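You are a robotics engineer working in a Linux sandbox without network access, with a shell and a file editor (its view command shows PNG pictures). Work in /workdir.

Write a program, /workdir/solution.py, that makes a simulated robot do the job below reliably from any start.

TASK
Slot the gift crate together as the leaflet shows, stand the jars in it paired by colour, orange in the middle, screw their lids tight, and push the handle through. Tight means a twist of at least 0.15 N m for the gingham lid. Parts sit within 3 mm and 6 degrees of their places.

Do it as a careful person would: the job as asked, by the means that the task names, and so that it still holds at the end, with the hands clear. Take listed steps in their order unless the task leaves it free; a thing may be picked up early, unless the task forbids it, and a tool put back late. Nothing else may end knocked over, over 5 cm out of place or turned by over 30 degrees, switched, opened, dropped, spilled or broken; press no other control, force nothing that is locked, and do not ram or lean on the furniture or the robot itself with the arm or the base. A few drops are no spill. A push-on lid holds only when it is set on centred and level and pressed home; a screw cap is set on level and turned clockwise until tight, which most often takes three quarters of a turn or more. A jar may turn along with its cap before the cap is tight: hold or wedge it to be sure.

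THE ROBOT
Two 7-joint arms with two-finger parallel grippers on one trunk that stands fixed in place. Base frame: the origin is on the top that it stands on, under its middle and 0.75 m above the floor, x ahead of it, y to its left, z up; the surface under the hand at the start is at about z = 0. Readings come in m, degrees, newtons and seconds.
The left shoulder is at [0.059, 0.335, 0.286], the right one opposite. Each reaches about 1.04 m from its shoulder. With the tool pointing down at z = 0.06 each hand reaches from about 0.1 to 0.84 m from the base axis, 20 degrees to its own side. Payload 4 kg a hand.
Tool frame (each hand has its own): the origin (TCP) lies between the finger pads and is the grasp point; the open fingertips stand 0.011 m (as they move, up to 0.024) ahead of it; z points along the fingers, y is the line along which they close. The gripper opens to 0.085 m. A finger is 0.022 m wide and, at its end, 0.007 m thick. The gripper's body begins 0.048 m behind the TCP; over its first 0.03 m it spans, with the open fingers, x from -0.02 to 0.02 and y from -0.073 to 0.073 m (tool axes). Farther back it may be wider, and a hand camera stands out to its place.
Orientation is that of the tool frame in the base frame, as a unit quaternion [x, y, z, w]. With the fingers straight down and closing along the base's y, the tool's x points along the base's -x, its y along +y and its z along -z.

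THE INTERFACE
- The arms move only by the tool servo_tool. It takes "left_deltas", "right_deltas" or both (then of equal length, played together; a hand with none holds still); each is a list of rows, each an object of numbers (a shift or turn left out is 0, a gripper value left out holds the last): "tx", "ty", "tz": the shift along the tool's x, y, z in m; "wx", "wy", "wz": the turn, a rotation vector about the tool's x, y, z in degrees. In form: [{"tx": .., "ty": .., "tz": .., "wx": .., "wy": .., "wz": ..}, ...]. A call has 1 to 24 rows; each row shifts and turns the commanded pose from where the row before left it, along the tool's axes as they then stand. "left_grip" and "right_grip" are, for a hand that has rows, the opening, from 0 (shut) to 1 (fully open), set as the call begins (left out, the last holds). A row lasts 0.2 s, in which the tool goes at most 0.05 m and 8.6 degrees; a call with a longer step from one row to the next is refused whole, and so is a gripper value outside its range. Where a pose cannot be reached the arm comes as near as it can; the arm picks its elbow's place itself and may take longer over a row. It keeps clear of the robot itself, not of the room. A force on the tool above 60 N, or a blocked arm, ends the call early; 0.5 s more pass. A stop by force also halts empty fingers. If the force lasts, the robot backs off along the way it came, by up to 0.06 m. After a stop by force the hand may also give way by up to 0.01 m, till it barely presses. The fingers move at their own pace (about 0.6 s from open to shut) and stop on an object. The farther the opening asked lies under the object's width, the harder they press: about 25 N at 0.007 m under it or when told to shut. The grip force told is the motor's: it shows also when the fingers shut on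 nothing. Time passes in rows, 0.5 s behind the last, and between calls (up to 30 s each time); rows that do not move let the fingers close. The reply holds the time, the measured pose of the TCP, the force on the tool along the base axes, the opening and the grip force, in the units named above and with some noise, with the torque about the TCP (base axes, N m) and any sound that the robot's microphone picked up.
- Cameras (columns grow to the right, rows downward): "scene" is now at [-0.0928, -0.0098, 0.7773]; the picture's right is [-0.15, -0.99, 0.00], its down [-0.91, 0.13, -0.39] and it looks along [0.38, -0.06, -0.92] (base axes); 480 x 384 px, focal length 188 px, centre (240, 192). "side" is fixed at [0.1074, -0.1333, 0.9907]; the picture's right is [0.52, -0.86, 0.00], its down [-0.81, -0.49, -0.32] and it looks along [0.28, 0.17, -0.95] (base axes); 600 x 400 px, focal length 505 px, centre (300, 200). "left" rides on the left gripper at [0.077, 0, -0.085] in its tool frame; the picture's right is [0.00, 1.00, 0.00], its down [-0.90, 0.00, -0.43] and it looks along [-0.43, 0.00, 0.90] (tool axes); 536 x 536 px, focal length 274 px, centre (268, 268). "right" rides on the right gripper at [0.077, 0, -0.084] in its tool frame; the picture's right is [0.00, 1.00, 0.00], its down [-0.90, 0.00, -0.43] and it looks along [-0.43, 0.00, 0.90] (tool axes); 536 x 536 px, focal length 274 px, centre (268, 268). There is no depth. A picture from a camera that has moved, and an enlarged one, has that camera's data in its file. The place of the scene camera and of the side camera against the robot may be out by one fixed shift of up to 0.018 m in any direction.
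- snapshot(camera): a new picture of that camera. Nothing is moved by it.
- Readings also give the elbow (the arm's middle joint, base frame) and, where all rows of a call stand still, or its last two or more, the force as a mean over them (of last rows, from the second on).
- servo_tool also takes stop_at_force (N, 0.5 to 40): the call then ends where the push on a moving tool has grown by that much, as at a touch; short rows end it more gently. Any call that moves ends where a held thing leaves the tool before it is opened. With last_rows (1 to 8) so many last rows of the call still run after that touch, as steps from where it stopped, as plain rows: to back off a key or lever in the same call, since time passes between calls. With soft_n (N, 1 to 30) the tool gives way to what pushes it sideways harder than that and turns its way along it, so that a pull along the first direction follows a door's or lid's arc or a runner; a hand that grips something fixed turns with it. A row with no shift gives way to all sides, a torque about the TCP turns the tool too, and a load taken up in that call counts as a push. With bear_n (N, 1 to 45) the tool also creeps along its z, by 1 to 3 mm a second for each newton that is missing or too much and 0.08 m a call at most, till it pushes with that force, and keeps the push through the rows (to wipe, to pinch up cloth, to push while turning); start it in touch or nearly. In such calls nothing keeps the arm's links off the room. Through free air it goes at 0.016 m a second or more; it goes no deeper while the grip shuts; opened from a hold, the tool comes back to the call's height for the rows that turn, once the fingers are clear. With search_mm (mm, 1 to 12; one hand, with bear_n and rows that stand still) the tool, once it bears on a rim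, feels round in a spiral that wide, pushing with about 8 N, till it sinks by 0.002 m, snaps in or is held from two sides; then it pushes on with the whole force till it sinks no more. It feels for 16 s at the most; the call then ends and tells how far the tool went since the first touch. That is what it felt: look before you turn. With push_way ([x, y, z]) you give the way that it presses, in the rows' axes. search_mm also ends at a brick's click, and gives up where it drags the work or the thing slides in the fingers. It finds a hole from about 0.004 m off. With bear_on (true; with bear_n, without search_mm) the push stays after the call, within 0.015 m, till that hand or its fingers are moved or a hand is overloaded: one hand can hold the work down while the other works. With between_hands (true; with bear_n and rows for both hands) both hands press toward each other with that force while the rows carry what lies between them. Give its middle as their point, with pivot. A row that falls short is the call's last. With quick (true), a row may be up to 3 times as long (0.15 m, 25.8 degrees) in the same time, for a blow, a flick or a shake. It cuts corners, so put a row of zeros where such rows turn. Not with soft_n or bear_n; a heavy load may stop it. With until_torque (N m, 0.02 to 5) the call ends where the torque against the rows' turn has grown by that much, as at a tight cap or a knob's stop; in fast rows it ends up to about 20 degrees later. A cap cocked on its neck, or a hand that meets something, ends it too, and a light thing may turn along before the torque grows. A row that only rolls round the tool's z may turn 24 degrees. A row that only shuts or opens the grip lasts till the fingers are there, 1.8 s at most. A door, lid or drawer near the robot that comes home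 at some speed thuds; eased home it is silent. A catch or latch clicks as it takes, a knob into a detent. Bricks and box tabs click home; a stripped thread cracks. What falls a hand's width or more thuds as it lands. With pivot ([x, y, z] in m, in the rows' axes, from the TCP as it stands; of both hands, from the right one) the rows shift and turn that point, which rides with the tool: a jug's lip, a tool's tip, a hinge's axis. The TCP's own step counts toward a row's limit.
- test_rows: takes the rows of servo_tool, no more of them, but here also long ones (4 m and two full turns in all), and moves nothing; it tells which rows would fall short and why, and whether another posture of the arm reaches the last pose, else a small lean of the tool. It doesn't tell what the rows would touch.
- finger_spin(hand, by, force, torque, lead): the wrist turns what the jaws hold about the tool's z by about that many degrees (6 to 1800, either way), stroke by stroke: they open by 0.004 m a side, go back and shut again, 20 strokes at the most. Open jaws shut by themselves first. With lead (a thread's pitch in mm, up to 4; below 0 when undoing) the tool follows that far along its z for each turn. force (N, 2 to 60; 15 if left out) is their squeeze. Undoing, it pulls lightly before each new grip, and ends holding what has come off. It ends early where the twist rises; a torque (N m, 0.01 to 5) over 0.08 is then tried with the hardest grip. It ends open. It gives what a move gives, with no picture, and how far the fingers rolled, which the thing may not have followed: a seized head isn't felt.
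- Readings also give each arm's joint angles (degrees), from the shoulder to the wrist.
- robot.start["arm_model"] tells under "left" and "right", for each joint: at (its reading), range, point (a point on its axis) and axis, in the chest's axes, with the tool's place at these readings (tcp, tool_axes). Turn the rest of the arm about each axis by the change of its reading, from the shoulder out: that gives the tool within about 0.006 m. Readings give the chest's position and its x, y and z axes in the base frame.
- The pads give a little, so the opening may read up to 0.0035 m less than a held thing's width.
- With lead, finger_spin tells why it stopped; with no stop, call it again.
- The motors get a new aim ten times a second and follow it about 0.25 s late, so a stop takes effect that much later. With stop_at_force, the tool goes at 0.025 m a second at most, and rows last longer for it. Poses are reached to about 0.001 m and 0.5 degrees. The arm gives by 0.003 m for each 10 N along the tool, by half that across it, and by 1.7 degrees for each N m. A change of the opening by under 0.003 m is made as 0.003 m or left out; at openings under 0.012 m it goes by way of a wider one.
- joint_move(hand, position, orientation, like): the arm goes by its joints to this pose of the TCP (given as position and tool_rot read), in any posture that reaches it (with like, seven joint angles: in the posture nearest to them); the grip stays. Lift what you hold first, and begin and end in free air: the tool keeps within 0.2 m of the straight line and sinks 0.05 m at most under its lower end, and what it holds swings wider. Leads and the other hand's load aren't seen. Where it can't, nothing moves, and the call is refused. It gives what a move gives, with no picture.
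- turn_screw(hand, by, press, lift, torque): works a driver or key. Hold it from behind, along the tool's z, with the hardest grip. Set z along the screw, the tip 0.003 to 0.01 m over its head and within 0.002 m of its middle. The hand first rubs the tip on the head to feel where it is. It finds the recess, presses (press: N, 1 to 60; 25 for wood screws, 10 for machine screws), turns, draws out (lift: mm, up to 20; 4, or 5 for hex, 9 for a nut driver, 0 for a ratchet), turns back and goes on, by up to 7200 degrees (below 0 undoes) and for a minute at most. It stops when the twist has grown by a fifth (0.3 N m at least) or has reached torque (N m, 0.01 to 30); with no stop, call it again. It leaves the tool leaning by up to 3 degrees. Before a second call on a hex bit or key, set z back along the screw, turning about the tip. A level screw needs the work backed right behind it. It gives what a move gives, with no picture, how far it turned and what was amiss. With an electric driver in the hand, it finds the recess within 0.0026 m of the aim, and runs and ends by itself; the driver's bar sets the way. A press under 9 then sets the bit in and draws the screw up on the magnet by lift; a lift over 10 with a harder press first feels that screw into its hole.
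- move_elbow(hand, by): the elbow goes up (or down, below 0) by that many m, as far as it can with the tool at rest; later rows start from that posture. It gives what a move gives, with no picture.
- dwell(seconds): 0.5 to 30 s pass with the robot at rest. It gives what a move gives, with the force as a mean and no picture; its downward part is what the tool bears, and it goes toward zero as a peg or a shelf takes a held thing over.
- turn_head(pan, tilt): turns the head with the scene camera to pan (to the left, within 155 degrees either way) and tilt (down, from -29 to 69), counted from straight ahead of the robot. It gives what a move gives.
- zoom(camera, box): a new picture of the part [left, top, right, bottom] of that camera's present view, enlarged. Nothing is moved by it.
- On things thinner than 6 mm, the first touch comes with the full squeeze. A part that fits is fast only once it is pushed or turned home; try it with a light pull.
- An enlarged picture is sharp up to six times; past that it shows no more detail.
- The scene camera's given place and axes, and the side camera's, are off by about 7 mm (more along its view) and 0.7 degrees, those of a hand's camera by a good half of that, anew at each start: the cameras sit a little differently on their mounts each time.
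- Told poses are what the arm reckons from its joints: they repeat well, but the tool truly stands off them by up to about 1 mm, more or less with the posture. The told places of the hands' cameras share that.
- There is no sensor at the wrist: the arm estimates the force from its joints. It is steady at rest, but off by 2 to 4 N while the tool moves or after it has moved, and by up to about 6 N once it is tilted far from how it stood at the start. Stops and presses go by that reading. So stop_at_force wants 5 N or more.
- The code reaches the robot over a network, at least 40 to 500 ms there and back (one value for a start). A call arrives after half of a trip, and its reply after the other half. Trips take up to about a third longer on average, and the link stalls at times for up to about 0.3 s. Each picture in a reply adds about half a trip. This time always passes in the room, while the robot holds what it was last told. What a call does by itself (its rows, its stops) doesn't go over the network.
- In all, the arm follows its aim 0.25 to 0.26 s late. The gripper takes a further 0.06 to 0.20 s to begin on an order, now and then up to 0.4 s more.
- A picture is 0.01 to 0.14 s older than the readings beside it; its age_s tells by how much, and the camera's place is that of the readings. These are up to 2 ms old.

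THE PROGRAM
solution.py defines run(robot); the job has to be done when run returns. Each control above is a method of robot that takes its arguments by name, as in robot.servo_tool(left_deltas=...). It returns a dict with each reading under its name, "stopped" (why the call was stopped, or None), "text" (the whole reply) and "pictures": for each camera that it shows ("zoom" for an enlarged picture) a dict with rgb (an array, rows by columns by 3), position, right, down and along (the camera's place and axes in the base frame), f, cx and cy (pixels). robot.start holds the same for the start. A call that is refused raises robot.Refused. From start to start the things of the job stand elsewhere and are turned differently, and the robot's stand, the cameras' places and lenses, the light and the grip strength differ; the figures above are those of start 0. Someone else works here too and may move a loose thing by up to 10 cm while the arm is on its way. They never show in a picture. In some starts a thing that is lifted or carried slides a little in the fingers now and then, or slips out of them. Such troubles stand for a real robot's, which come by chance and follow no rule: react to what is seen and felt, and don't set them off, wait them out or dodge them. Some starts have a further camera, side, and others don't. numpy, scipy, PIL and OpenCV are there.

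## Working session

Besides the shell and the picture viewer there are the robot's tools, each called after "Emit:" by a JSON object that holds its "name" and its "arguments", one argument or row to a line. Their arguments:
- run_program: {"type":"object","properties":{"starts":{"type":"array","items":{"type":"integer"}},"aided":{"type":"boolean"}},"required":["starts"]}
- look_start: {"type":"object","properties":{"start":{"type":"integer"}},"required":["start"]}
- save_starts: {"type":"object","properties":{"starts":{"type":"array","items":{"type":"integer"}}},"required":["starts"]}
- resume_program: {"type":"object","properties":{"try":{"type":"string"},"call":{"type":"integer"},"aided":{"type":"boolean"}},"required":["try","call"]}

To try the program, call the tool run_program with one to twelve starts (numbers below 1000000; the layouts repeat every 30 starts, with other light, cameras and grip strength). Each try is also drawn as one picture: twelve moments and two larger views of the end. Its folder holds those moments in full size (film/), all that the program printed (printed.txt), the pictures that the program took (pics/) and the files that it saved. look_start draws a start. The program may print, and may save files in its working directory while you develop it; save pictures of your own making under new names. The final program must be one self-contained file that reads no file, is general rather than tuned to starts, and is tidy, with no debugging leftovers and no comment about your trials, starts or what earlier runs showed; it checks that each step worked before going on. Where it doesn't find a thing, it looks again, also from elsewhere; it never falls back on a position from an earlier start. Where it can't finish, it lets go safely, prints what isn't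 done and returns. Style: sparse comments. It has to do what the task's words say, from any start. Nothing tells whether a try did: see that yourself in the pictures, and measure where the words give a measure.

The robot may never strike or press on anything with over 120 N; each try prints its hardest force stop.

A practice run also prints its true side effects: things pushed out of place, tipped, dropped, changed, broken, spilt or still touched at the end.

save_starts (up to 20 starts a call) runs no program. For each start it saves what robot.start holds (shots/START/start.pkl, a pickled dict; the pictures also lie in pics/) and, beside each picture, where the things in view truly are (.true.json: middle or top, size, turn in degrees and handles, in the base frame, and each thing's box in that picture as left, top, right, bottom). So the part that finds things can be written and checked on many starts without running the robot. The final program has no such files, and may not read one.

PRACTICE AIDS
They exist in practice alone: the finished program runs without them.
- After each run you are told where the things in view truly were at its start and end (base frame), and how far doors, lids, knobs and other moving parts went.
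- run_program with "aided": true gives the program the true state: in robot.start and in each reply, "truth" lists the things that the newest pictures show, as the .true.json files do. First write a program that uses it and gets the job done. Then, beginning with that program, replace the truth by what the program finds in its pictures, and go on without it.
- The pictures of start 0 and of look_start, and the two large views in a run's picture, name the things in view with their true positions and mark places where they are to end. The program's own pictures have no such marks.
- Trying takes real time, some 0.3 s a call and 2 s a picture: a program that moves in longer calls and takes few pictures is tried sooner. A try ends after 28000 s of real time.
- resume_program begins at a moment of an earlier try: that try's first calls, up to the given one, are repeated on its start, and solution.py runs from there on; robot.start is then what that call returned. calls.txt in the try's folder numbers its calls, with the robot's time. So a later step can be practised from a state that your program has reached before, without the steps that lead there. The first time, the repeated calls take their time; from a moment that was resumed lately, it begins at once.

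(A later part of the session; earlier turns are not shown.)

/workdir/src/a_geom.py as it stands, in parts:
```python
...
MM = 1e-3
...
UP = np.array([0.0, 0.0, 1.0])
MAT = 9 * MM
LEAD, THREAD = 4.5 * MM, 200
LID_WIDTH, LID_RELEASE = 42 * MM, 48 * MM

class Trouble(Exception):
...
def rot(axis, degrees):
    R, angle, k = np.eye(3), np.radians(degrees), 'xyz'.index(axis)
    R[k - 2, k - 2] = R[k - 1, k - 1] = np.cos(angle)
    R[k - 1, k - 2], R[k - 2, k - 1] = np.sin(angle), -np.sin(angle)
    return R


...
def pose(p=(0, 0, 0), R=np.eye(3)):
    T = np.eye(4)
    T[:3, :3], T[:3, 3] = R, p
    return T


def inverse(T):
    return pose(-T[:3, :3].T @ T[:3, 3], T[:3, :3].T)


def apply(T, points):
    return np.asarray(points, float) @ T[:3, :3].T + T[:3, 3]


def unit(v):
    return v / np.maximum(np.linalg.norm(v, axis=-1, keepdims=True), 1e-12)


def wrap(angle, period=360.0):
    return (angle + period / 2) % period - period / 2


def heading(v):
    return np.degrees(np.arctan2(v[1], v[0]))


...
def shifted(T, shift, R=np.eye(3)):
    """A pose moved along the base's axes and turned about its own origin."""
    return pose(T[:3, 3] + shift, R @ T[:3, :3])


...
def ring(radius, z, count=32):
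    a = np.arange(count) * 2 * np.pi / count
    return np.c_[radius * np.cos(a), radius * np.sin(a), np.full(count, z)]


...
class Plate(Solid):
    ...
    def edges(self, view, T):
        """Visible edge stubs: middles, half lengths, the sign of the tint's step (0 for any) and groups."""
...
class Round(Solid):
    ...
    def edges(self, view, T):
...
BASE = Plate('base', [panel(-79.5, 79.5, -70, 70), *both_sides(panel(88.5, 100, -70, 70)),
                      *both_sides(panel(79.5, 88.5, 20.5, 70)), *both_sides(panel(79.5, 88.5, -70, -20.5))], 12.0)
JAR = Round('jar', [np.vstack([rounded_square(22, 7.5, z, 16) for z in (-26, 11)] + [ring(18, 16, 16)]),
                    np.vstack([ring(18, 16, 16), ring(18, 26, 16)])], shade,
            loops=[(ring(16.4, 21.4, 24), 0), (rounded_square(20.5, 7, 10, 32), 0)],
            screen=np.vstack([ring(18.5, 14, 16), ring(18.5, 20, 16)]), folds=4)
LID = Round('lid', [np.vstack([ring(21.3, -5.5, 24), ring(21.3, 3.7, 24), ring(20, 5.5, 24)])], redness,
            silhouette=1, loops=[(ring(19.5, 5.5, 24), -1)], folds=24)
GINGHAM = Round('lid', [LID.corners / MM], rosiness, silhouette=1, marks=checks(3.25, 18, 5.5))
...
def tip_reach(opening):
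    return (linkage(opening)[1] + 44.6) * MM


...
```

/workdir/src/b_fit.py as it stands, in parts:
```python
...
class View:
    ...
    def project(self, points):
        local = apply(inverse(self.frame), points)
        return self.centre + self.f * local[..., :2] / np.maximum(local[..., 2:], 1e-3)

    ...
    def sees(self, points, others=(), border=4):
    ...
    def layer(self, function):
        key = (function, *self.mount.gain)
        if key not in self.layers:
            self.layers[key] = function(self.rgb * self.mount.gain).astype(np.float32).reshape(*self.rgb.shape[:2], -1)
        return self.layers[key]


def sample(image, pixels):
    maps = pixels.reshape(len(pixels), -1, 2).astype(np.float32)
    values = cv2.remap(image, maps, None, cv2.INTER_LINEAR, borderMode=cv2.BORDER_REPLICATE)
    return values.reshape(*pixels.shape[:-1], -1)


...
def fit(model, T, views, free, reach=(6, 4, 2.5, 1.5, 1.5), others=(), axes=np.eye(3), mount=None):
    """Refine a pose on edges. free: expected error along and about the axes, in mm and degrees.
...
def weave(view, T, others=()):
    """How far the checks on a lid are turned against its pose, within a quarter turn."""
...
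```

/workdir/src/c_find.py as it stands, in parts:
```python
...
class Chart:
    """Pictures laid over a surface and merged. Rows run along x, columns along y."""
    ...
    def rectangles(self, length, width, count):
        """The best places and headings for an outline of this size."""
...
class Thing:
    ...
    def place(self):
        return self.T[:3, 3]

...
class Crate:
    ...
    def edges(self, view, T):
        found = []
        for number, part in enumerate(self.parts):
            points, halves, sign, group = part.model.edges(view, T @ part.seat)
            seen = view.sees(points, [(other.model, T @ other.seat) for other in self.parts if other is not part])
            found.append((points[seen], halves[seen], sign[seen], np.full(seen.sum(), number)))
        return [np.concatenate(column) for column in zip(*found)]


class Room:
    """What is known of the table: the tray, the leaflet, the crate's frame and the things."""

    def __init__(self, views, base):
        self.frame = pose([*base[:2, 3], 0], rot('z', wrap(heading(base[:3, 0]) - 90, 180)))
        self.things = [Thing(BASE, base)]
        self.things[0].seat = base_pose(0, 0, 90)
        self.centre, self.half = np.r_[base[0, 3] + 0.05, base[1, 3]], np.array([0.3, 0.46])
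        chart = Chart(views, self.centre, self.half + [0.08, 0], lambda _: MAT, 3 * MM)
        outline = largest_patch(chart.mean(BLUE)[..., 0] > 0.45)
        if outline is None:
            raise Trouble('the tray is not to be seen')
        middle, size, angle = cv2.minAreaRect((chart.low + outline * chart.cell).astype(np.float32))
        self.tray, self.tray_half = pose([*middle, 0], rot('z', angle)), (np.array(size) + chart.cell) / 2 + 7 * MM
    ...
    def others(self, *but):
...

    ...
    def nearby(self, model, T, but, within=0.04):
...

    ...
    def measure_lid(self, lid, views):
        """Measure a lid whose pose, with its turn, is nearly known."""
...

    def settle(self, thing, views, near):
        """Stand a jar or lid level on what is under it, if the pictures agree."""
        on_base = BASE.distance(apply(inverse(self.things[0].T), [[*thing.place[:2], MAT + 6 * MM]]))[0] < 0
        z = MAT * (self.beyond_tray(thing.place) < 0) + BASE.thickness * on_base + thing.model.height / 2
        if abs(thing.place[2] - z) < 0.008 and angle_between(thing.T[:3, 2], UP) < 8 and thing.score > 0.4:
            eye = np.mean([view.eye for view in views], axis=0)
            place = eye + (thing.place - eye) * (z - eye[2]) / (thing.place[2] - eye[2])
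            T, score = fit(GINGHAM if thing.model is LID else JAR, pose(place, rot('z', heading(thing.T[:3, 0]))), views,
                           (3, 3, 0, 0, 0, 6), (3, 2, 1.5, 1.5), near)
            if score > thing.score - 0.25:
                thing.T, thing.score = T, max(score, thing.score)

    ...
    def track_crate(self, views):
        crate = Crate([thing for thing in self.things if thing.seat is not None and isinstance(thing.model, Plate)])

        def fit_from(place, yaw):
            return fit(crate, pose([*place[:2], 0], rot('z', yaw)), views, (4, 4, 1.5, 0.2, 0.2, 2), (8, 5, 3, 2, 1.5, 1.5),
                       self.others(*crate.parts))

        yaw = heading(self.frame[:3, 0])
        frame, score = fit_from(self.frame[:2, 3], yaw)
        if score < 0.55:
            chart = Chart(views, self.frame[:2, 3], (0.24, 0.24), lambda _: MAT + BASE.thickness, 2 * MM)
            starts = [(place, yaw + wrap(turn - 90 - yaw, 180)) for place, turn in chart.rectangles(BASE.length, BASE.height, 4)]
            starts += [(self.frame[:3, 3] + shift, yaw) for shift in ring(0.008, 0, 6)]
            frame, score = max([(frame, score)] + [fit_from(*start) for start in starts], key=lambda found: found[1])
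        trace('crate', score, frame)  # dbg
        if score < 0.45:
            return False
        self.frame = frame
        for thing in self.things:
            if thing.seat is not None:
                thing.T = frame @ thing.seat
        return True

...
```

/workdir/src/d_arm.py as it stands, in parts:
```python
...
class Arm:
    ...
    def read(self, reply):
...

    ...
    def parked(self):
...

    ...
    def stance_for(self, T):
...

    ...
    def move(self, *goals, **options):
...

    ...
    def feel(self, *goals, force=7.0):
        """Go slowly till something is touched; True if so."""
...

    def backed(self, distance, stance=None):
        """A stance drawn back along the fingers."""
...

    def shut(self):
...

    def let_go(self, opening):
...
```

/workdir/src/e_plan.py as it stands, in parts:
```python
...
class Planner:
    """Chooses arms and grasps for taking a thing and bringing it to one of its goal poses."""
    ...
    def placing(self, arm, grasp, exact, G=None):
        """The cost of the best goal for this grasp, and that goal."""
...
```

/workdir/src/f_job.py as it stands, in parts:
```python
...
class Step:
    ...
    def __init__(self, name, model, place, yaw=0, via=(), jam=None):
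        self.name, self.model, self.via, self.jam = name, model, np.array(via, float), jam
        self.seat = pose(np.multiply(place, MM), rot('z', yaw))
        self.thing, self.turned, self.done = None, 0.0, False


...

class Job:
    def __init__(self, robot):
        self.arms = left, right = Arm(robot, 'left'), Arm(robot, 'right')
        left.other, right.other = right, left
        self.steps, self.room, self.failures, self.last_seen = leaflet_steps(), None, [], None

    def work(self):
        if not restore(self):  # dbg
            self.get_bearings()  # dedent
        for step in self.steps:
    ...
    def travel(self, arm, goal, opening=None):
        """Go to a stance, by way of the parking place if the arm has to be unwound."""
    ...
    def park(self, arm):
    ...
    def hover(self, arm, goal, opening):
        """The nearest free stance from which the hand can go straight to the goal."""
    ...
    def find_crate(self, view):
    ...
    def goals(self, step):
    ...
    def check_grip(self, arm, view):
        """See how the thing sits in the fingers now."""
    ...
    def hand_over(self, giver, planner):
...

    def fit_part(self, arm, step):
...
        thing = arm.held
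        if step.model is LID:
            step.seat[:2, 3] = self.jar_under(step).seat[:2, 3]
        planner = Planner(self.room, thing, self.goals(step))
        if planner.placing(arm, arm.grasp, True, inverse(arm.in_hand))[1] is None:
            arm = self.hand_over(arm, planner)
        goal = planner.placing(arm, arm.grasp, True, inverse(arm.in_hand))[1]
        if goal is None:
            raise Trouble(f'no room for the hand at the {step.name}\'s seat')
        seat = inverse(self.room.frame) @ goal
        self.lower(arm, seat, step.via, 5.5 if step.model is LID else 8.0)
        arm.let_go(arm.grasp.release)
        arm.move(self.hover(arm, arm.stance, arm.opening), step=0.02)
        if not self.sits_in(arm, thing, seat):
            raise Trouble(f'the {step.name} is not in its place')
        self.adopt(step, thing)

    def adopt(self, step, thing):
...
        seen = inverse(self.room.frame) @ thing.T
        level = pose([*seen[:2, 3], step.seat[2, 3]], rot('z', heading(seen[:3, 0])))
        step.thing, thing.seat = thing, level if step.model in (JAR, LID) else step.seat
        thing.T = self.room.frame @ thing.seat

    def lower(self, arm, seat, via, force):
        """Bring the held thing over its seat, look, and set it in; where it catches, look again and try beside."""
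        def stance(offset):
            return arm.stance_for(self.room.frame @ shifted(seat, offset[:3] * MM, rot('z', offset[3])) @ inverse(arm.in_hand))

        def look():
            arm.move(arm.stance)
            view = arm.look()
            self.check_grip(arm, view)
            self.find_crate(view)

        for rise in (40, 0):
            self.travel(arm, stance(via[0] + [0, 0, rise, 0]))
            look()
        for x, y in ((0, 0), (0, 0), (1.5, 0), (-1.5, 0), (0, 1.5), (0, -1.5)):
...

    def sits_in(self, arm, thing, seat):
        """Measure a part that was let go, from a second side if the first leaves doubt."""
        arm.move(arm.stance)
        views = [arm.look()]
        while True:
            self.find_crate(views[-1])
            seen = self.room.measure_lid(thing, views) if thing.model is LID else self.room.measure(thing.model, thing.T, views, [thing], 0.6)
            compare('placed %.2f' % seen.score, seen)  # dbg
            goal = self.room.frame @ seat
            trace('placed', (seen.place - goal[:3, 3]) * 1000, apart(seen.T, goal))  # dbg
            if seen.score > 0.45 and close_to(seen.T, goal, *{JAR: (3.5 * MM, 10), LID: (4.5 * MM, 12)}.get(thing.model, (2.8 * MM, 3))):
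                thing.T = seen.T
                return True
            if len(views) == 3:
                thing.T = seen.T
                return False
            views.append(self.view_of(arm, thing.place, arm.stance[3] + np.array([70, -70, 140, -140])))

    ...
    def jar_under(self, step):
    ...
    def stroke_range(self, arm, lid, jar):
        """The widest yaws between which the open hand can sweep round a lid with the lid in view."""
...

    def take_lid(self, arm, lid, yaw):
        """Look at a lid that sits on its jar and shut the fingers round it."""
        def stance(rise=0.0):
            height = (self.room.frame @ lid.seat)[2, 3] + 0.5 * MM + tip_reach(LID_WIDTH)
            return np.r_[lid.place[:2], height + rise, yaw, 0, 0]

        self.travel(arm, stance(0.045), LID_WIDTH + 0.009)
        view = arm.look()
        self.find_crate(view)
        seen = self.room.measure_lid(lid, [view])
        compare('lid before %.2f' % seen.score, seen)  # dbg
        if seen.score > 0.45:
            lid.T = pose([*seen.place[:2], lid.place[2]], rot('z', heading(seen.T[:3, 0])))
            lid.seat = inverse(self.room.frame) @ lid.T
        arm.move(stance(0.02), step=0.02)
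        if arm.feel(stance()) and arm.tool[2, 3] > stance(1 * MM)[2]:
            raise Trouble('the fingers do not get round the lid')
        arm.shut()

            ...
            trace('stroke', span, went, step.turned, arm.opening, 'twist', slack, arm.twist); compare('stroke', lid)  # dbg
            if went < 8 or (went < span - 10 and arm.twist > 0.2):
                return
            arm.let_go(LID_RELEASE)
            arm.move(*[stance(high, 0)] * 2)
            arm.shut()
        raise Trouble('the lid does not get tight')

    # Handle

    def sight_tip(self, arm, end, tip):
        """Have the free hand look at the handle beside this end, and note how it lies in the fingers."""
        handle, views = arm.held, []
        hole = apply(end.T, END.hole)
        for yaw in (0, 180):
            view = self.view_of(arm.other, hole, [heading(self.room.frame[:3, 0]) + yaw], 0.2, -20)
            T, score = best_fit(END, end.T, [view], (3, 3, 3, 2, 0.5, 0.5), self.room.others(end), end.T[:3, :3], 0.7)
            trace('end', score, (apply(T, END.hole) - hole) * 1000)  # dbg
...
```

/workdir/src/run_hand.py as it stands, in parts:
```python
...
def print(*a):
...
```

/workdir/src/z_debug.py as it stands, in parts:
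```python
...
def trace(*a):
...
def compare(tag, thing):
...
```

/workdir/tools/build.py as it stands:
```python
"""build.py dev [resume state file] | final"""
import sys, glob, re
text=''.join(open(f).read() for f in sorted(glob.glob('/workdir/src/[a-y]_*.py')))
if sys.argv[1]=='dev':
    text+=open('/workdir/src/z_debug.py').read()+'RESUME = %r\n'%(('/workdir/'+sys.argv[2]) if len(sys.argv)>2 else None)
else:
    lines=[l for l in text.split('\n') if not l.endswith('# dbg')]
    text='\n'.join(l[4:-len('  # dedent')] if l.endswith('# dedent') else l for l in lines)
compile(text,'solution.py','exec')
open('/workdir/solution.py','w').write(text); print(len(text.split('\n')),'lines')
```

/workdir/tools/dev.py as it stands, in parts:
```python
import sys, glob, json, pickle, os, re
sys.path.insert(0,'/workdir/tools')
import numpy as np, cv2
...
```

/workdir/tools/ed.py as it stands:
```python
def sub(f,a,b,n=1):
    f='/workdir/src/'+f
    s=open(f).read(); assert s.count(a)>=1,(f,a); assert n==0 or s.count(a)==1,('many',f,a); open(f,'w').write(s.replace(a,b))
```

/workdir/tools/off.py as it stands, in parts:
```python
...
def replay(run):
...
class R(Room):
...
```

```bash
cd /workdir; cat > /tmp/e1.py <<'EOF'
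import sys; sys.path.insert(0,'/workdir/tools')
from ed import sub
s=open('/workdir/src/f_job.py').read()
a=s.index('    def take_lid('); b=s.index('    # Handle\n')
new='''    def view_lid(self, arm, lid):
        """Look at a lid that sits on its jar, and note where it is and how it is turned."""
        view = arm.look()
        self.find_crate(view)
        seen = self.room.measure_lid(lid, [view])
        compare('lid on %.2f' % seen.score, seen)  # dbg
        if seen.score > 0.45:
            self.room.seat(lid, seen.T, lid.seat[2, 3])
        return view

    def tighten(self, step):
        """Screw a lid tight, which wedges its jar in the cell, and then turn the jar square again."""
        lid, jar = step.thing, self.jar_under(step)
        ranges = {arm: self.stroke_range(arm, lid, jar) for arm in self.arms}
        arm = max(self.arms, key=lambda arm: np.ptp(ranges[arm]) + 12 * (not arm.parked()))
        if np.ptp(ranges[arm]) < 18:
            raise Trouble('no room to turn the lid')
        self.park(arm.other)
        strokes = Strokes(self.room, arm, step, *ranges[arm])
        self.travel(arm, strokes.above(strokes.high, 0.045), LID_WIDTH + 0.009)
        self.view_lid(arm, lid)
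        if not step.tight:
            strokes.take_hold(strokes.high)
            strokes.screw()
            skew = np.clip(wrap(heading(jar.seat[:3, 0]), 90) - (step.turned - THREAD), -34, -18)
            jar.seat = shifted(pose(jar.seat[:3, 3]), 0, rot('z', skew))
            jar.seat = shifted(jar.seat, 0, rot('z', strokes.turn(-skew)))
            strokes.leave()
        for _ in range(3):
            view = self.view_lid(arm, lid)
            jar.T = self.room.frame @ pose([*lid.seat[:2, 3], jar.seat[2, 3]], jar.seat[:3, :3])
            self.room.locate_jar(jar, [view], 1, 12)
            skew = wrap(heading(jar.seat[:3, 0]), 90)
            compare('jar skew %.1f' % skew, jar)  # dbg
            if abs(skew) < 3.5:
                return
            strokes.take_hold(strokes.high if skew > 0 else strokes.low)
            jar.seat = shifted(jar.seat, 0, rot('z', strokes.turn(-skew)))
            strokes.leave()
        raise Trouble('the jar does not stand square')

'''
open('/workdir/src/f_job.py','w').write(s[:a]+new+s[b:])
sub('f_job.py','''class Job:
''','''class Strokes:
    """A hand that turns a lid on its jar, stroke by stroke between two yaws, and follows the lid by its checks."""

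    def __init__(self, room, arm, step, low, high):
        self.room, self.arm, self.step, self.lid = room, arm, step, step.thing
        self.low, self.high, self.checks = low, high, None

    def above(self, yaw, rise):
        return np.r_[self.lid.place + UP * (tip_reach(LID_WIDTH) + 0.5 * MM + rise), yaw, 0, 0]

    def read_checks(self):
        angle = weave(self.arm.look(free=False), pose(self.lid.place), self.room.nearby(LID, self.lid.T, [self.lid]))
        if angle is None or not -3.5 * MM < self.arm.opening - LID_WIDTH < 2 * MM:
            raise Trouble('the lid is not between the fingers')
        return angle

    def take_hold(self, yaw):
        self.arm.move(self.above(yaw, 0.045), self.above(yaw, 0.02), step=0.02, opening=LID_WIDTH + 0.009)
        if self.arm.feel(self.above(yaw, 0)) and self.arm.tool[2, 3] > self.above(yaw, 1 * MM)[2]:
            raise Trouble('the fingers do not get round the lid')
        self.arm.shut()
        self.checks = self.read_checks()

    def leave(self):
        self.arm.let_go(LID_RELEASE)
        self.arm.move(*[self.arm.backed(0.045)] * 3, step=0.02)

    def stroke(self, by):
        """Turn anticlockwise by so many degrees at most. Returns how far the fingers and the lid went."""
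        arm, step = self.arm, self.step
        first, last = (self.low, self.high) if by > 0 else (self.high, self.low)
        if abs(last - arm.stance[3]) < min(abs(by), 8):
            arm.let_go(LID_RELEASE)
            arm.move(*[np.r_[arm.stance[:3], first, 0, 0]] * 2)
            arm.shut()
        by = np.sign(by) * min(abs(by), abs(last - arm.stance[3]))

        def rise(angle):
            return UP * LEAD / 360 * (min(step.turned, THREAD) - min(step.turned - angle, THREAD)) * (not step.tight)

        arm.move(*[arm.stance + np.r_[rise(by), by, 0, 0]] * 3, turn=5)
        checks = self.read_checks()
        went = by / 2 + wrap(checks - self.checks - by / 2, 90)
        self.lid.seat = shifted(self.lid.seat, rise(went), rot('z', went))
        self.lid.T, self.checks, step.turned = self.room.frame @ self.lid.seat, checks, step.turned - went
        trace('stroke', by, went, step.turned, arm.opening, 'twist', arm.twist); compare('stroke', self.lid)  # dbg
        return by, went

    def turn(self, by):
        """Turn anticlockwise by so many degrees. Returns how far the lid went."""
        total = 0.0
        while abs(by) > 1:
            moved, went = self.stroke(by)
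            by, total = by - moved, total + went
        return total

    def screw(self):
        """Turn clockwise, near the end in short turns, till the lid stays behind the fingers under a firm twist."""
        free, lag, firmest = [0.06], 0.0, 0.0
        for _ in range(45):
            moved, went = self.stroke(-max(THREAD + 12 - self.step.turned, 9) if not lag else -9)
            if went - moved < 2.5 and self.arm.twist < np.median(free) + 0.1:
                free, lag, firmest = free + [self.arm.twist], 0.0, 0.0
                continue
            lag, firmest = lag + went - moved, max(firmest, self.arm.twist - np.median(free))
            if lag > 4 and firmest > TIGHT + 0.03 or lag > 30:
                break
        else:
            raise Trouble('the lid does not get tight')
        if self.step.turned < THREAD - 30:
            self.turn(self.step.turned + 30)
            self.arm.move(self.arm.backed(5 * MM), step=0.005)
            self.arm.feel(self.arm.backed(-7 * MM), force=5.5)
            self.step.turned, self.lid.seat[2, 3] = 0.0, self.step.seat[2, 3]
            raise Trouble('the lid was cocked on its neck')
        if firmest < TIGHT:
            raise Trouble('the fingers slip before the lid is tight')
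        self.step.tight = True


class Job:
''')
sub('f_job.py',"self.thing, self.turned, self.done = None, 0.0, False","self.thing, self.turned, self.tight, self.done = None, 0.0, False, False")
sub('a_geom.py','LEAD, THREAD = 4.5 * MM, 200\n','LEAD, THREAD, TIGHT = 4.5 * MM, 181, 0.15\n')
s=open('/workdir/src/f_job.py').read()
a=s.index('    def fit_part('); b=s.index('    def sits_in(')
new='''    def fit_part(self, arm, step):
        """Put the held thing in its seat, let go and check it."""
        thing = arm.held
        planner = Planner(self.room, thing, self.goals(step))
        if planner.placing(arm, arm.grasp, True, inverse(arm.in_hand))[1] is None:
            arm = self.hand_over(arm, planner)
        goal = planner.placing(arm, arm.grasp, True, inverse(arm.in_hand))[1]
        if goal is None:
            raise Trouble(f'no room for the hand at the {step.name}\\'s seat')
        seat = inverse(self.room.frame) @ goal
        self.lower(arm, step, seat)
        arm.let_go(arm.grasp.release)
        arm.move(self.hover(arm, arm.stance, arm.opening), step=0.02)
        if not self.sits_in(arm, thing, seat):
            raise Trouble(f'the {step.name} is not in its place')
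        self.adopt(step, thing)

    def adopt(self, step, thing):
        """Note that a thing is now part of the crate."""
        step.thing = thing
        self.room.seat(thing, thing.T if step.model in (JAR, LID) else self.room.frame @ step.seat, step.seat[2, 3])

    def lower(self, arm, step, seat):
        """Bring the held thing over its seat, look, and set it in; where it catches, look again and try beside."""
        def stance(offset):
            return arm.stance_for(self.room.frame @ shifted(seat, offset[:3] * MM, rot('z', offset[3])) @ inverse(arm.in_hand))

        def look(*rises):
            views = []
            for rise in rises:
                self.travel(arm, stance(step.via[0] + [0, 0, rise, 0]))
                views.append(arm.look())
                self.check_grip(arm, views[-1])
                self.find_crate(views[-1])
            if step.model is LID:
                self.room.locate_jar(self.jar_under(step), views[:1], 3, 0)
                compare('jar', self.jar_under(step))  # dbg
                step.seat[:2, 3] = seat[:2, 3] = self.jar_under(step).seat[:2, 3]

        for attempt, (x, y) in enumerate(((0, 0), (0, 0), (1.5, 0), (-1.5, 0), (0, 1.5), (0, -1.5))):
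            look(*((55, 0) if step.model is LID else (0,) if attempt else (40, 0)))
            path = [stance(offset + [x, y, 0, 0]) for offset in step.via]
            arm.move(path[0], path[0], step=0.01)
            arm.feel(*path[1:], stance(np.array([x, y, -2.5, 0])), force=5.5 if step.model is LID else 8)
            short = arm.held.place[2] - (self.room.frame @ seat)[2, 3]
            trace('lowered', x, y, short); compare('lowered', arm.held)  # dbg
            if short < (2.5 if step.model is LID else 4) * MM:
                return
            arm.move(*[s for s in path[::-1] if s[2] > arm.stance[2]], step=0.01)
        raise Trouble(f'the {arm.held.model.name} catches')

'''
open('/workdir/src/f_job.py','w').write(s[:a]+new+s[b:])
sub('c_find.py','''    def settle(self, thing, views, near):''','''    def seat(self, thing, T, height):
        """Make a thing part of the crate, level at this height."""
        seen = inverse(self.frame) @ T
        thing.seat = pose([*seen[:2, 3], height], rot('z', heading(seen[:3, 0])))
        thing.T = self.frame @ thing.seat

    def locate_jar(self, jar, views, shift, turn):
        """Measure a jar in its cell, where it may be off by so many mm and degrees."""
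        starts = [shifted(jar.T, beside, rot('z', yaw)) for beside in [0, *ring(shift * MM, 0, 6 * (shift > 2))]
                  for yaw in np.arange(-turn, turn + 1, 6)]
        T, score = max((fit(JAR, start, views, (shift, shift, 0, 0, 0, 6), (4, 3, 2, 1.5, 1.5), self.nearby(JAR, jar.T, [jar]))
                        for start in starts), key=lambda found: found[1])
        trace('locate jar', score)  # dbg
        if score > 0.55:
            self.seat(jar, T, jar.seat[2, 3])

    def settle(self, thing, views, near):''')
sub('c_find.py','''            T, score = fit(GINGHAM if thing.model is LID else JAR, pose(place, rot('z', heading(thing.T[:3, 0]))), views,
                           (3, 3, 0, 0, 0, 6), (3, 2, 1.5, 1.5), near)
''','''            model, level = GINGHAM if thing.model is LID else JAR, pose(place, rot('z', heading(thing.T[:3, 0])))
            T, score = max((fit(model, shifted(level, beside), views, (3, 3, 0, 0, 0, 6), (3, 2, 1.5, 1.5), near)
                            for beside in [0, *ring(2.5 * MM, 0, 4 * (model is JAR))]), key=lambda found: found[1])
''')
sub('c_find.py','''        if score < 0.55:
            chart = Chart(views, self.frame[:2, 3], (0.24, 0.24), lambda _: MAT + BASE.thickness, 2 * MM)
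            starts = [(place, yaw + wrap(turn - 90 - yaw, 180)) for place, turn in chart.rectangles(BASE.length, BASE.height, 4)]
            starts += [(self.frame[:3, 3] + shift, yaw) for shift in ring(0.008, 0, 6)]
            frame, score = max([(frame, score)] + [fit_from(*start) for start in starts], key=lambda found: found[1])
''','''        if score < 0.6:
            chart = Chart(views, self.frame[:2, 3], (0.24, 0.24), lambda _: MAT + BASE.thickness, 2 * MM)
            starts = [(place, yaw + wrap(turn - 90 - yaw, 180)) for place, turn in chart.rectangles(BASE.length, BASE.height, 4)]
            near = [(self.frame[:3, 3] + [x, y, 0], yaw + turn) for x in np.arange(-4, 5) * 0.004 for y in np.arange(-4, 5) * 0.004
                    for turn in (-7.5, -5, -2.5, 0, 2.5, 5, 7.5)]
            starts += crate.likeliest(views, self.frame, near, self.others(*crate.parts), 6)
            frame, score = max([(frame, score)] + [fit_from(*start) for start in starts], key=lambda found: found[1])
''')
sub('c_find.py','''        return [np.concatenate(column) for column in zip(*found)]
''','''        return [np.concatenate(column) for column in zip(*found)]

    def likeliest(self, views, T, places, others, count):
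        """Of these places and yaws near the pose T, the ones that lay most edges on edges."""
        merit = np.zeros(len(places))
        for view in views:
            points, halves = self.edges(view, T)[:2]
            seen = view.sees(points, others)
            if seen.any():
                normal = unit((view.project(points + halves) - view.project(points - halves))[seen, ::-1] * [1, -1])
                local, image = apply(inverse(T), points[seen]), cv2.GaussianBlur(view.layer(shade), (0, 0), 2)
                pixels = np.array([view.project(apply(pose([*place[:2], 0], rot('z', yaw)), local)) for place, yaw in places])
                step = sample(image, pixels + 1.5 * normal) - sample(image, pixels - 1.5 * normal)
                merit += np.sqrt(np.linalg.norm(step, axis=2)).sum(1)
        return [places[k] for k in np.argsort(-merit)[:count]]
''')
EOF
python3 /tmp/e1.py && python3 tools/build.py dev runs/020_start4/state14.pkl
cat > tools/t2.py <<'EOF'
from off import *
for v in replay('runs/022_start4'):
    if v.call in (566,571,596):
        room=R(v.info['things']); t0=time.time(); room.track_crate([v]); print(time.time()-t0)
EOF
python3 tools/t2.py
```

```text
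1983 lines
crate 0.768 [350.3   7.9   0.4] y-5.57
2.2224247455596924
crate 0.7221 [349.8   7.5   0.3] y-5.55
2.194714307785034
crate 0.7282 [349.5   7.5   0.3] y-5.55
2.28654408454895
```

Emit:
{"name": "resume_program", "arguments": {
  "try": "runs/020_start4",
  "call": 437,
  "aided": true
}}

```text
start 4: the program ran to its end; ended at 1420 s after 341 calls; force stops 0; side effects: none; picture: runs/023_start4/film.png
truly, at the start (base frame, m): crate end middle [0.348, 0.22, 0.072], turned -90.0 degrees; crate side middle [0.515, 0.27, 0.028], turned -90.0 degrees; short divider middle [0.455, 0.07, 0.024], turned -90.0 degrees; crate end middle [0.292, 0.22, 0.072], turned -90.0 degrees; crate side middle [0.463, 0.27, 0.028], turned -90.0 degrees; short divider middle [0.455, -0.07, 0.024], turned -90.0 degrees; long divider middle [0.408, 0.27, 0.024], turned -90.0 degrees; little cherry jam jar middle [0.513, -0.17, 0.035], turned -90.0 degrees; little cherry jam jar middle [0.437, -0.25, 0.035], turned -90.0 degrees; little apricot jam jar middle [0.533, -0.238, 0.035], turned -67.0 degrees; little apricot jam jar middle [0.437, -0.33, 0.035], turned -90.0 degrees; little grape jam jar middle [0.513, -0.33, 0.035], turned -90.0 degrees; little grape jam jar middle [0.437, -0.17, 0.035], turned -90.0 degrees; crate handle middle [0.515, 0.0, 0.023], turned 0.0 degrees; gingham lid middle [0.36, -0.155, 0.015], turned -143.0 degrees; gingham lid middle [0.196, -0.176, 0.006], turned 12.0 degrees
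truly, at the end (base frame, m): crate end middle [0.341, -0.084, 0.073], turned 179.0 degrees; crate side middle [0.286, 0.001, 0.04], turned -91.0 degrees; short divider middle [0.343, 0.029, 0.036], turned -2.0 degrees; crate end middle [0.343, 0.084, 0.073], turned 179.0 degrees; crate side middle [0.398, -0.001, 0.04], turned -91.0 degrees; short divider middle [0.341, -0.027, 0.036], turned -178.0 degrees; long divider middle [0.342, 0.001, 0.036], turned 87.0 degrees; little cherry jam jar middle [0.371, 0.056, 0.047], turned -92.0 degrees; little cherry jam jar middle [0.314, 0.056, 0.047], turned -90.0 degrees; little apricot jam jar middle [0.37, 0.001, 0.047], turned -88.0 degrees; little apricot jam jar middle [0.314, 0.0, 0.047], turned 179.0 degrees; little grape jam jar middle [0.369, -0.056, 0.047], turned -2.0 degrees; little grape jam jar middle [0.312, -0.055, 0.047], turned 88.0 degrees; crate handle middle [0.515, 0.0, 0.023], turned 0.0 degrees; gingham lid middle [0.371, 0.056, 0.071], turned 72.0 degrees; gingham lid middle [0.369, -0.056, 0.071], turned -123.0 degrees
lid on a apricot jar: the lid was not gripped
lid on a grape jar: the lid on a grape jar is out of reach
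lid on a grape jar: the lid on a grape jar is out of reach
lid on a grape jar: the lid on a grape jar is out of reach
lid on a grape jar: the lid on a grape jar is out of reach
lid on a grape jar: the lid on a grape jar is out of reach
lid on a grape jar: the lid on a grape jar is out of reach
lid on a grape jar: the lid on a grape jar is out of reach
Stopped: the lid on a grape jar would not go in
Not done: lid on a grape jar, handle
```

```bash
cd /workdir; d=$(ls -d runs/0* | tail -1); grep -v "plan\|held\|stroke lid\|seen\|^[0-9 ]*crate\|stopped in row" $d/log.txt | cut -c1-200
```

```text
437 0 === step 14 lid on a cherry jar real 0
439 828 unwound left [ -67.6   49.6 -111.4   94.4   46.8  103.1   30.3] [ -64.5   47.7 -106.7   91.4   46.3  101.1   31.9]
450 848 grip lid 0.0424 0.042
456 858 locate jar 0.7818
456 858 jar jar err [-0.1 -0.2 -0. ] true [0.313 0.056 0.047] yaw 1.1/-90.0 tilt 0.6/0
458 863 lowered 0 0 -0.001298
458 863 lowered lid [313.3  55.5  73. ] y29.40 tilt 0.7
462 867 placed 0.76 lid [313.8  55.1  72.6] y29.11 tilt 0.2
462 867 placed [ 0.4825 -0.825  -1.6906] (0.001942 0.4779)
462 867 spans left ((49 103) (253 262))
462 867 spans right ((-106 -76) (47 47))
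465 878 lid on 0.82 lid [314.1  54.5  72.3] y28.99 tilt 0.2
471 888 stroke -50 -49.5 49.5 0.0416 twist -0.02
476 897 stroke -50 -49.5 99 0.0416 twist 0.12
481 904 stroke -9 -9 108 0.0412 twist 0.1
483 908 stroke -41 -40.5 148.5 0.0412 twist 0.15
488 917 stroke -44.5 -45 193.5 0.0416 twist 0.13
493 925 stroke -9 -9 202.5 0.0416 twist 0.2
495 927 stroke -9 -6 208.5 0.0412 twist 0.49
497 930 stroke -9 -1.5 210 0.0412 twist 0.35
499 933 stroke 27 25.5 184.5 0.0412 twist 0.02
502 936 lid on 0.83 lid [313.7  55.7  69.9] y-155.82 tilt 0.1
502 936 locate jar 0.7991
502 936 jar skew -4.9 jar err [1.1 0.1 0.3] true [0.313 0.055 0.047] yaw -5.6/-94.0 tilt 0.0/0
508 946 stroke 4.906 4.5 180 0.0412 twist 0.04
511 950 lid on 0.78 lid [314.7  55.5  69.6] y-151.01 tilt 0.2
511 950 locate jar 0.8372
511 950 jar skew 2.2 jar err [ 0.7 -0.1 -0.3] true [0.314 0.055 0.047] yaw 1.3/-89.0 tilt 0.1/0
511 950 === step 15 lid on a apricot jar real 118
522 974 grip lid 0.0416 0.042
529 986 locate jar 0.8162
529 986 jar jar err [0.3 0.5 0. ] true [ 0.369 -0.003  0.047] yaw -2.3/-93.0 tilt 0.4/0
531 991 lowered 0 0 -0.001366
531 991 lowered lid [368.5  -2.2  72.9] y134.00 tilt 0.3
535 995 placed 0.89 lid [369.   -2.9  73. ] y133.82 tilt 0.4
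535 995 placed [-0.2077 -0.8198 -1.3054] (0.001555 0.5625)
535 995 spans left ((-37 263))
535 995 spans right ((-263 37))
537 998 lid on 0.85 lid [369.2  -2.5  72.6] y133.94 tilt 0.2
543 1009 stroke -62 -61.5 61.5 0.0416 twist -0.15
548 1019 stroke -62 -63 124.5 0.0412 twist -0.07
553 1030 stroke -62 -61.5 186 0.0416 twist 0.1
558 1038 stroke -9 -7.5 193.5 0.0412 twist 0.19
560 1040 stroke -9 -9 202.5 0.0412 twist 0.15
562 1043 stroke -9 -3 205.5 0.0416 twist 0.47
564 1046 stroke 25.92 25.5 180 0.0416 twist -0.11
567 1050 lid on 0.86 lid [370.5  -0.3  70. ] y-46.77 tilt 0.5
567 1050 locate jar 0.8061
567 1050 jar skew -4.1 jar err [-0.1  1.  -0.1] true [ 0.37  -0.001  0.047] yaw -4.7/-94.0 tilt 0.2/0
573 1060 stroke 4.109 4.5 175.5 0.0412 twist 0
576 1063 lid on 0.87 lid [370.9   0.8  70.2] y-42.58 tilt 0.3
576 1063 locate jar 0.8512
576 1063 jar skew 1.1 jar err [ 0.9  1.6 -0.3] true [ 0.37  -0.001  0.047] yaw 0.3/-90.0 tilt 0.3/0
576 1063 === step 16 lid on a apricot jar real 215
586 1085 grip lid 0 0.042
588 1089 TROUBLE the lid was not gripped
592 1093 test right right hand would fall short: row 5 (row 5: joint 3, 4 at its end (1 is at the shoulder); short by 0.028 m and 0.0 degrees; another posture of the arm reaches the last pose)
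593 1093 test right right hand would fall short: row 8 (row 8: joint 4 at its end (1 is at the shoulder); short by 0.025 m and 0.0 degrees; another posture of the arm reaches the last pose)
603 1116 grip lid 0.0416 0.042
609 1126 locate jar 0.7903
609 1126 jar jar err [ 1.2  1.2 -0.4] true [0.313 0.    0.047] yaw -91.7/179.0 tilt 0.2/0
611 1131 lowered 0 0 -0.0009444
611 1131 lowered lid [314.1   1.5  72.6] y59.63 tilt 0.1
615 1135 placed 0.91 lid [314.2   1.2  72.4] y59.84 tilt 0.8
615 1135 placed [ 0.0854  0.3368 -1.8422] (0.001875 0.989)
615 1135 spans left ((-43 257))
615 1135 spans right ((-257 43))
617 1140 lid on 0.86 lid [313.7   1.5  72.8] y59.78 tilt 0.4
623 1150 stroke -62 -63 63 0.0412 twist -0.11
628 1160 stroke -62 -61.5 124.5 0.0416 twist -0.15
633 1170 stroke -62 -61.5 186 0.0412 twist 0
638 1179 stroke -9 -4.5 190.5 0.0412 twist 0.1
640 1181 stroke 9 9 181.5 0.0412 twist -0.12
645 1190 stroke 9 7.5 174 0.0416 twist -0.2
648 1194 lid on 0.91 lid [314.3   1.6  70.3] y-113.03 tilt 0.8
648 1194 locate jar 0.8154
648 1194 jar skew -3.9 jar err [0.  1.8 0.1] true [0.314 0.    0.047] yaw -4.7/175.0 tilt 0.3/0
654 1202 stroke 3.917 4.5 169.5 0.0412 twist -0.02
657 1205 lid on 0.89 lid [314.6   1.6  70.1] y-109.03 tilt 0.8
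657 1205 locate jar 0.8096
657 1205 jar skew 0.0 jar err [ 0.5  1.7 -0. ] true [0.314 0.    0.047] yaw -0.7/179.0 tilt 0.3/0
657 1205 === step 17 lid on a grape jar real 322
670 1236 grip lid 0.0416 0.042
676 1245 locate jar 0.7922
676 1245 jar jar err [0.4 0.3 0.2] true [ 0.369 -0.058  0.047] yaw 87.9/0.0 tilt 0.2/0
678 1250 lowered 0 0 -0.001538
678 1250 lowered lid err [ 0.4  0.7 -0.3] true [ 0.369 -0.059  0.073] yaw 149.1/59.0 tilt 0.2/0
682 1254 placed 0.79 lid err [ 0.4  0.8 -0.7] true [ 0.369 -0.059  0.073] yaw 149.2/59.0 tilt 0.6/0
682 1254 placed [ 0.2274  0.0176 -2.145 ] (0.002157 0.7157)
682 1254 spans left ((81 93) (237 258))
682 1254 spans right ((-268 -265) (-121 -85))
685 1266 lid on 0.84 lid err [-0.3  1.8  0. ] true [ 0.369 -0.059  0.073] yaw 149.1/59.0 tilt 0.7/0
691 1276 stroke -32 -31.5 31.5 0.0416 twist 0.06
696 1284 stroke -32 -31.5 63 0.0412 twist 0.05
701 1293 stroke -32 -31.5 94.5 0.0412 twist -0.2
706 1301 stroke -32 -33 127.5 0.0416 twist 0.01
711 1309 stroke -32 -31.5 159 0.0416 twist -0.01
716 1317 stroke -32 -31.5 190.5 0.0412 twist 0.16
721 1323 stroke -9 -9 199.5 0.0412 twist 0.11
723 1326 stroke -9 -7.5 207 0.0412 twist 0.21
725 1328 stroke -9 -3 210 0.042 twist 0.33
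727 1331 stroke 27 25.5 184.5 0.042 twist -0.14
732 1338 stroke 3.428 3 181.5 0.0412 twist -0.18
735 1342 lid on 0.83 lid err [-0.1  1.4 -1.3] true [ 0.369 -0.056  0.071] yaw -32.4/-123.0 tilt 0.9/0
735 1342 locate jar 0.8145
735 1342 jar skew -0.2 jar err [0.3 1.6 0.3] true [ 0.369 -0.056  0.047] yaw -0.9/-2.0 tilt 0.2/0
735 1342 === step 18 lid on a grape jar real 414
737 1349 test left left hand would fall short: row 5, 6, 7, 8 (row 5: the arm would meet the other arm; short by 0.122 m and 15.0 degrees; no clear posture reaches the last pose from here; it does wit
738 1349 test left left hand would fall short: row 5, 6, 7, 8 (row 5: the arm would meet the other arm; short by 0.118 m and 15.0 degrees; another posture of the arm reaches the last pose)
739 1349 test left left hand would fall short: row 5, 6, 7, 8 (row 5: the arm would meet the other arm; short by 0.122 m and 10.0 degrees; no clear posture reaches the last pose from here; it does wit
740 1349 test left left hand would fall short: row 5, 6, 7, 8 (row 5: the arm would meet the other arm; short by 0.122 m and 20.0 degrees; another posture of the arm reaches the last pose)
741 1349 test left left hand would fall short: row 5, 6, 7, 8 (row 5: the arm would meet the other arm; short by 0.12 m and 10.0 degrees; another posture of the arm reaches the last pose)
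742 1349 test left left hand would fall short: row 5, 6, 7, 8 (row 5: the arm would meet the other arm; short by 0.12 m and 1.0 degrees; another posture of the arm reaches the last pose)
742 1349 TROUBLE the lid on a grape jar is out of reach
743 1349 test left left hand would fall short: row 5, 6, 7, 8 (row 5: the arm would meet the other arm; short by 0.122 m and 5.0 degrees; another posture of the arm reaches the last pose)
744 1349 test left left hand would fall short: row 6, 7, 8, 9 (row 6: the arm would meet the other arm; short by 0.122 m and 25.0 degrees; another posture of the arm reaches the last pose)
745 1349 test left left hand would fall short: row 5, 6, 7, 8 (row 5: the arm would meet the other arm; short by 0.12 m and 5.0 degrees; another posture of the arm reaches the last pose)
746 1349 test left left hand would fall short: row 5, 6, 7, 8 (row 5: the arm would meet the other arm; short by 0.121 m and 20.0 degrees; another posture of the arm reaches the last pose)
747 1349 test left left hand would fall short: row 6, 7, 8, 9, 10 (row 6: the arm would meet the other arm; short by 0.017 m and 4.0 degrees; another posture of the arm reaches the last pose)
748 1349 test left left hand would fall short: row 5, 6, 7, 8 (row 5: the arm would meet the other arm; short by 0.122 m and 15.0 degrees; no clear posture reaches the last pose from here; it does wit
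748 1349 TROUBLE the lid on a grape jar is out of reach
749 1349 test left left hand would fall short: row 5, 6, 7, 8 (row 5: the arm would meet the other arm; short by 0.118 m and 15.0 degrees; another posture of the arm reaches the last pose)
750 1349 test left left hand would fall short: row 5, 6, 7, 8 (row 5: the arm would meet the other arm; short by 0.122 m and 10.0 degrees; no clear posture reaches the last pose from here; it does wit
751 1349 test left left hand would fall short: row 5, 6, 7, 8 (row 5: the arm would meet the other arm; short by 0.122 m and 20.0 degrees; another posture of the arm reaches the last pose)
752 1349 test left left hand would fall short: row 5, 6, 7, 8 (row 5: the arm would meet the other arm; short by 0.12 m and 10.0 degrees; another posture of the arm reaches the last pose)
753 1349 test left left hand would fall short: row 5, 6, 7, 8 (row 5: the arm would meet the other arm; short by 0.12 m and 1.0 degrees; another posture of the arm reaches the last pose)
754 1349 test left left hand would fall short: row 5, 6, 7, 8 (row 5: the arm would meet the other arm; short by 0.122 m and 5.0 degrees; another posture of the arm reaches the last pose)
754 1349 TROUBLE the lid on a grape jar is out of reach
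755 1349 test left left hand would fall short: row 6, 7, 8, 9 (row 6: the arm would meet the other arm; short by 0.122 m and 25.0 degrees; another posture of the arm reaches the last pose)
756 1349 test left left hand would fall short: row 5, 6, 7, 8 (row 5: the arm would meet the other arm; short by 0.12 m and 5.0 degrees; another posture of the arm reaches the last pose)
757 1349 test left left hand would fall short: row 5, 6, 7, 8 (row 5: the arm would meet the other arm; short by 0.121 m and 20.0 degrees; another posture of the arm reaches the last pose)
758 1349 test left left hand would fall short: row 6, 7, 8, 9, 10 (row 6: the arm would meet the other arm; short by 0.017 m and 4.0 degrees; another posture of the arm reaches the last pose)
759 1349 test left left hand would fall short: row 5, 6, 7, 8 (row 5: the arm would meet the other arm; short by 0.122 m and 15.0 degrees; no clear posture reaches the last pose from here; it does wit
760 1349 test left left hand would fall short: row 5, 6, 7, 8 (row 5: the arm would meet the other arm; short by 0.118 m and 15.0 degrees; another posture of the arm reaches the last pose)
760 1349 TROUBLE the lid on a grape jar is out of reach
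761 1349 test left left hand would fall short: row 5, 6, 7, 8 (row 5: the arm would meet the other arm; short by 0.122 m and 10.0 degrees; no clear posture reaches the last pose from here; it does wit
762 1349 test left left hand would fall short: row 5, 6, 7, 8 (row 5: the arm would meet the other arm; short by 0.122 m and 20.0 degrees; another posture of the arm reaches the last pose)
763 1349 test left left hand would fall short: row 5, 6, 7, 8 (row 5: the arm would meet the other arm; short by 0.12 m and 10.0 degrees; another posture of the arm reaches the last pose)
764 1349 test left left hand would fall short: row 5, 6, 7, 8 (row 5: the arm would meet the other arm; short by 0.12 m and 1.0 degrees; another posture of the arm reaches the last pose)
765 1349 test left left hand would fall short: row 5, 6, 7, 8 (row 5: the arm would meet the other arm; short by 0.122 m and 5.0 degrees; another posture of the arm reaches the last pose)
766 1349 test left left hand would fall short: row 6, 7, 8, 9 (row 6: the arm would meet the other arm; short by 0.122 m and 25.0 degrees; another posture of the arm reaches the last pose)
766 1349 TROUBLE the lid on a grape jar is out of reach
767 1349 test left left hand would fall short: row 5, 6, 7, 8 (row 5: the arm would meet the other arm; short by 0.12 m and 5.0 degrees; another posture of the arm reaches the last pose)
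768 1349 test left left hand would fall short: row 5, 6, 7, 8 (row 5: the arm would meet the other arm; short by 0.121 m and 20.0 degrees; another posture of the arm reaches the last pose)
769 1349 test left left hand would fall short: row 6, 7, 8, 9, 10 (row 6: the arm would meet the other arm; short by 0.017 m and 4.0 degrees; another posture of the arm reaches the last pose)
770 1349 test left left hand would fall short: row 5, 6, 7, 8 (row 5: the arm would meet the other arm; short by 0.122 m and 15.0 degrees; no clear posture reaches the last pose from here; it does wit
771 1349 test left left hand would fall short: row 5, 6, 7, 8 (row 5: the arm would meet the other arm; short by 0.118 m and 15.0 degrees; another posture of the arm reaches the last pose)
772 1349 test left left hand would fall short: row 5, 6, 7, 8 (row 5: the arm would meet the other arm; short by 0.122 m and 10.0 degrees; no clear posture reaches the last pose from here; it does wit
772 1349 TROUBLE the lid on a grape jar is out of reach
773 1349 test left left hand would fall short: row 5, 6, 7, 8 (row 5: the arm would meet the other arm; short by 0.122 m and 20.0 degrees; another posture of the arm reaches the last pose)
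774 1349 test left left hand would fall short: row 5, 6, 7, 8 (row 5: the arm would meet the other arm; short by 0.12 m and 10.0 degrees; another posture of the arm reaches the last pose)
775 1349 test left left hand would fall short: row 5, 6, 7, 8 (row 5: the arm would meet the other arm; short by 0.12 m and 1.0 degrees; another posture of the arm reaches the last pose)
776 1349 test left left hand would fall short: row 5, 6, 7, 8 (row 5: the arm would meet the other arm; short by 0.122 m and 5.0 degrees; another posture of the arm reaches the last pose)
777 1349 test left left hand would fall short: row 6, 7, 8, 9 (row 6: the arm would meet the other arm; short by 0.122 m and 25.0 degrees; another posture of the arm reaches the last pose)
778 1349 test left left hand would fall short: row 5, 6, 7, 8 (row 5: the arm would meet the other arm; short by 0.12 m and 5.0 degrees; another posture of the arm reaches the last pose)
778 1349 TROUBLE the lid on a grape jar is out of reach
778 1349 === end real 505
```

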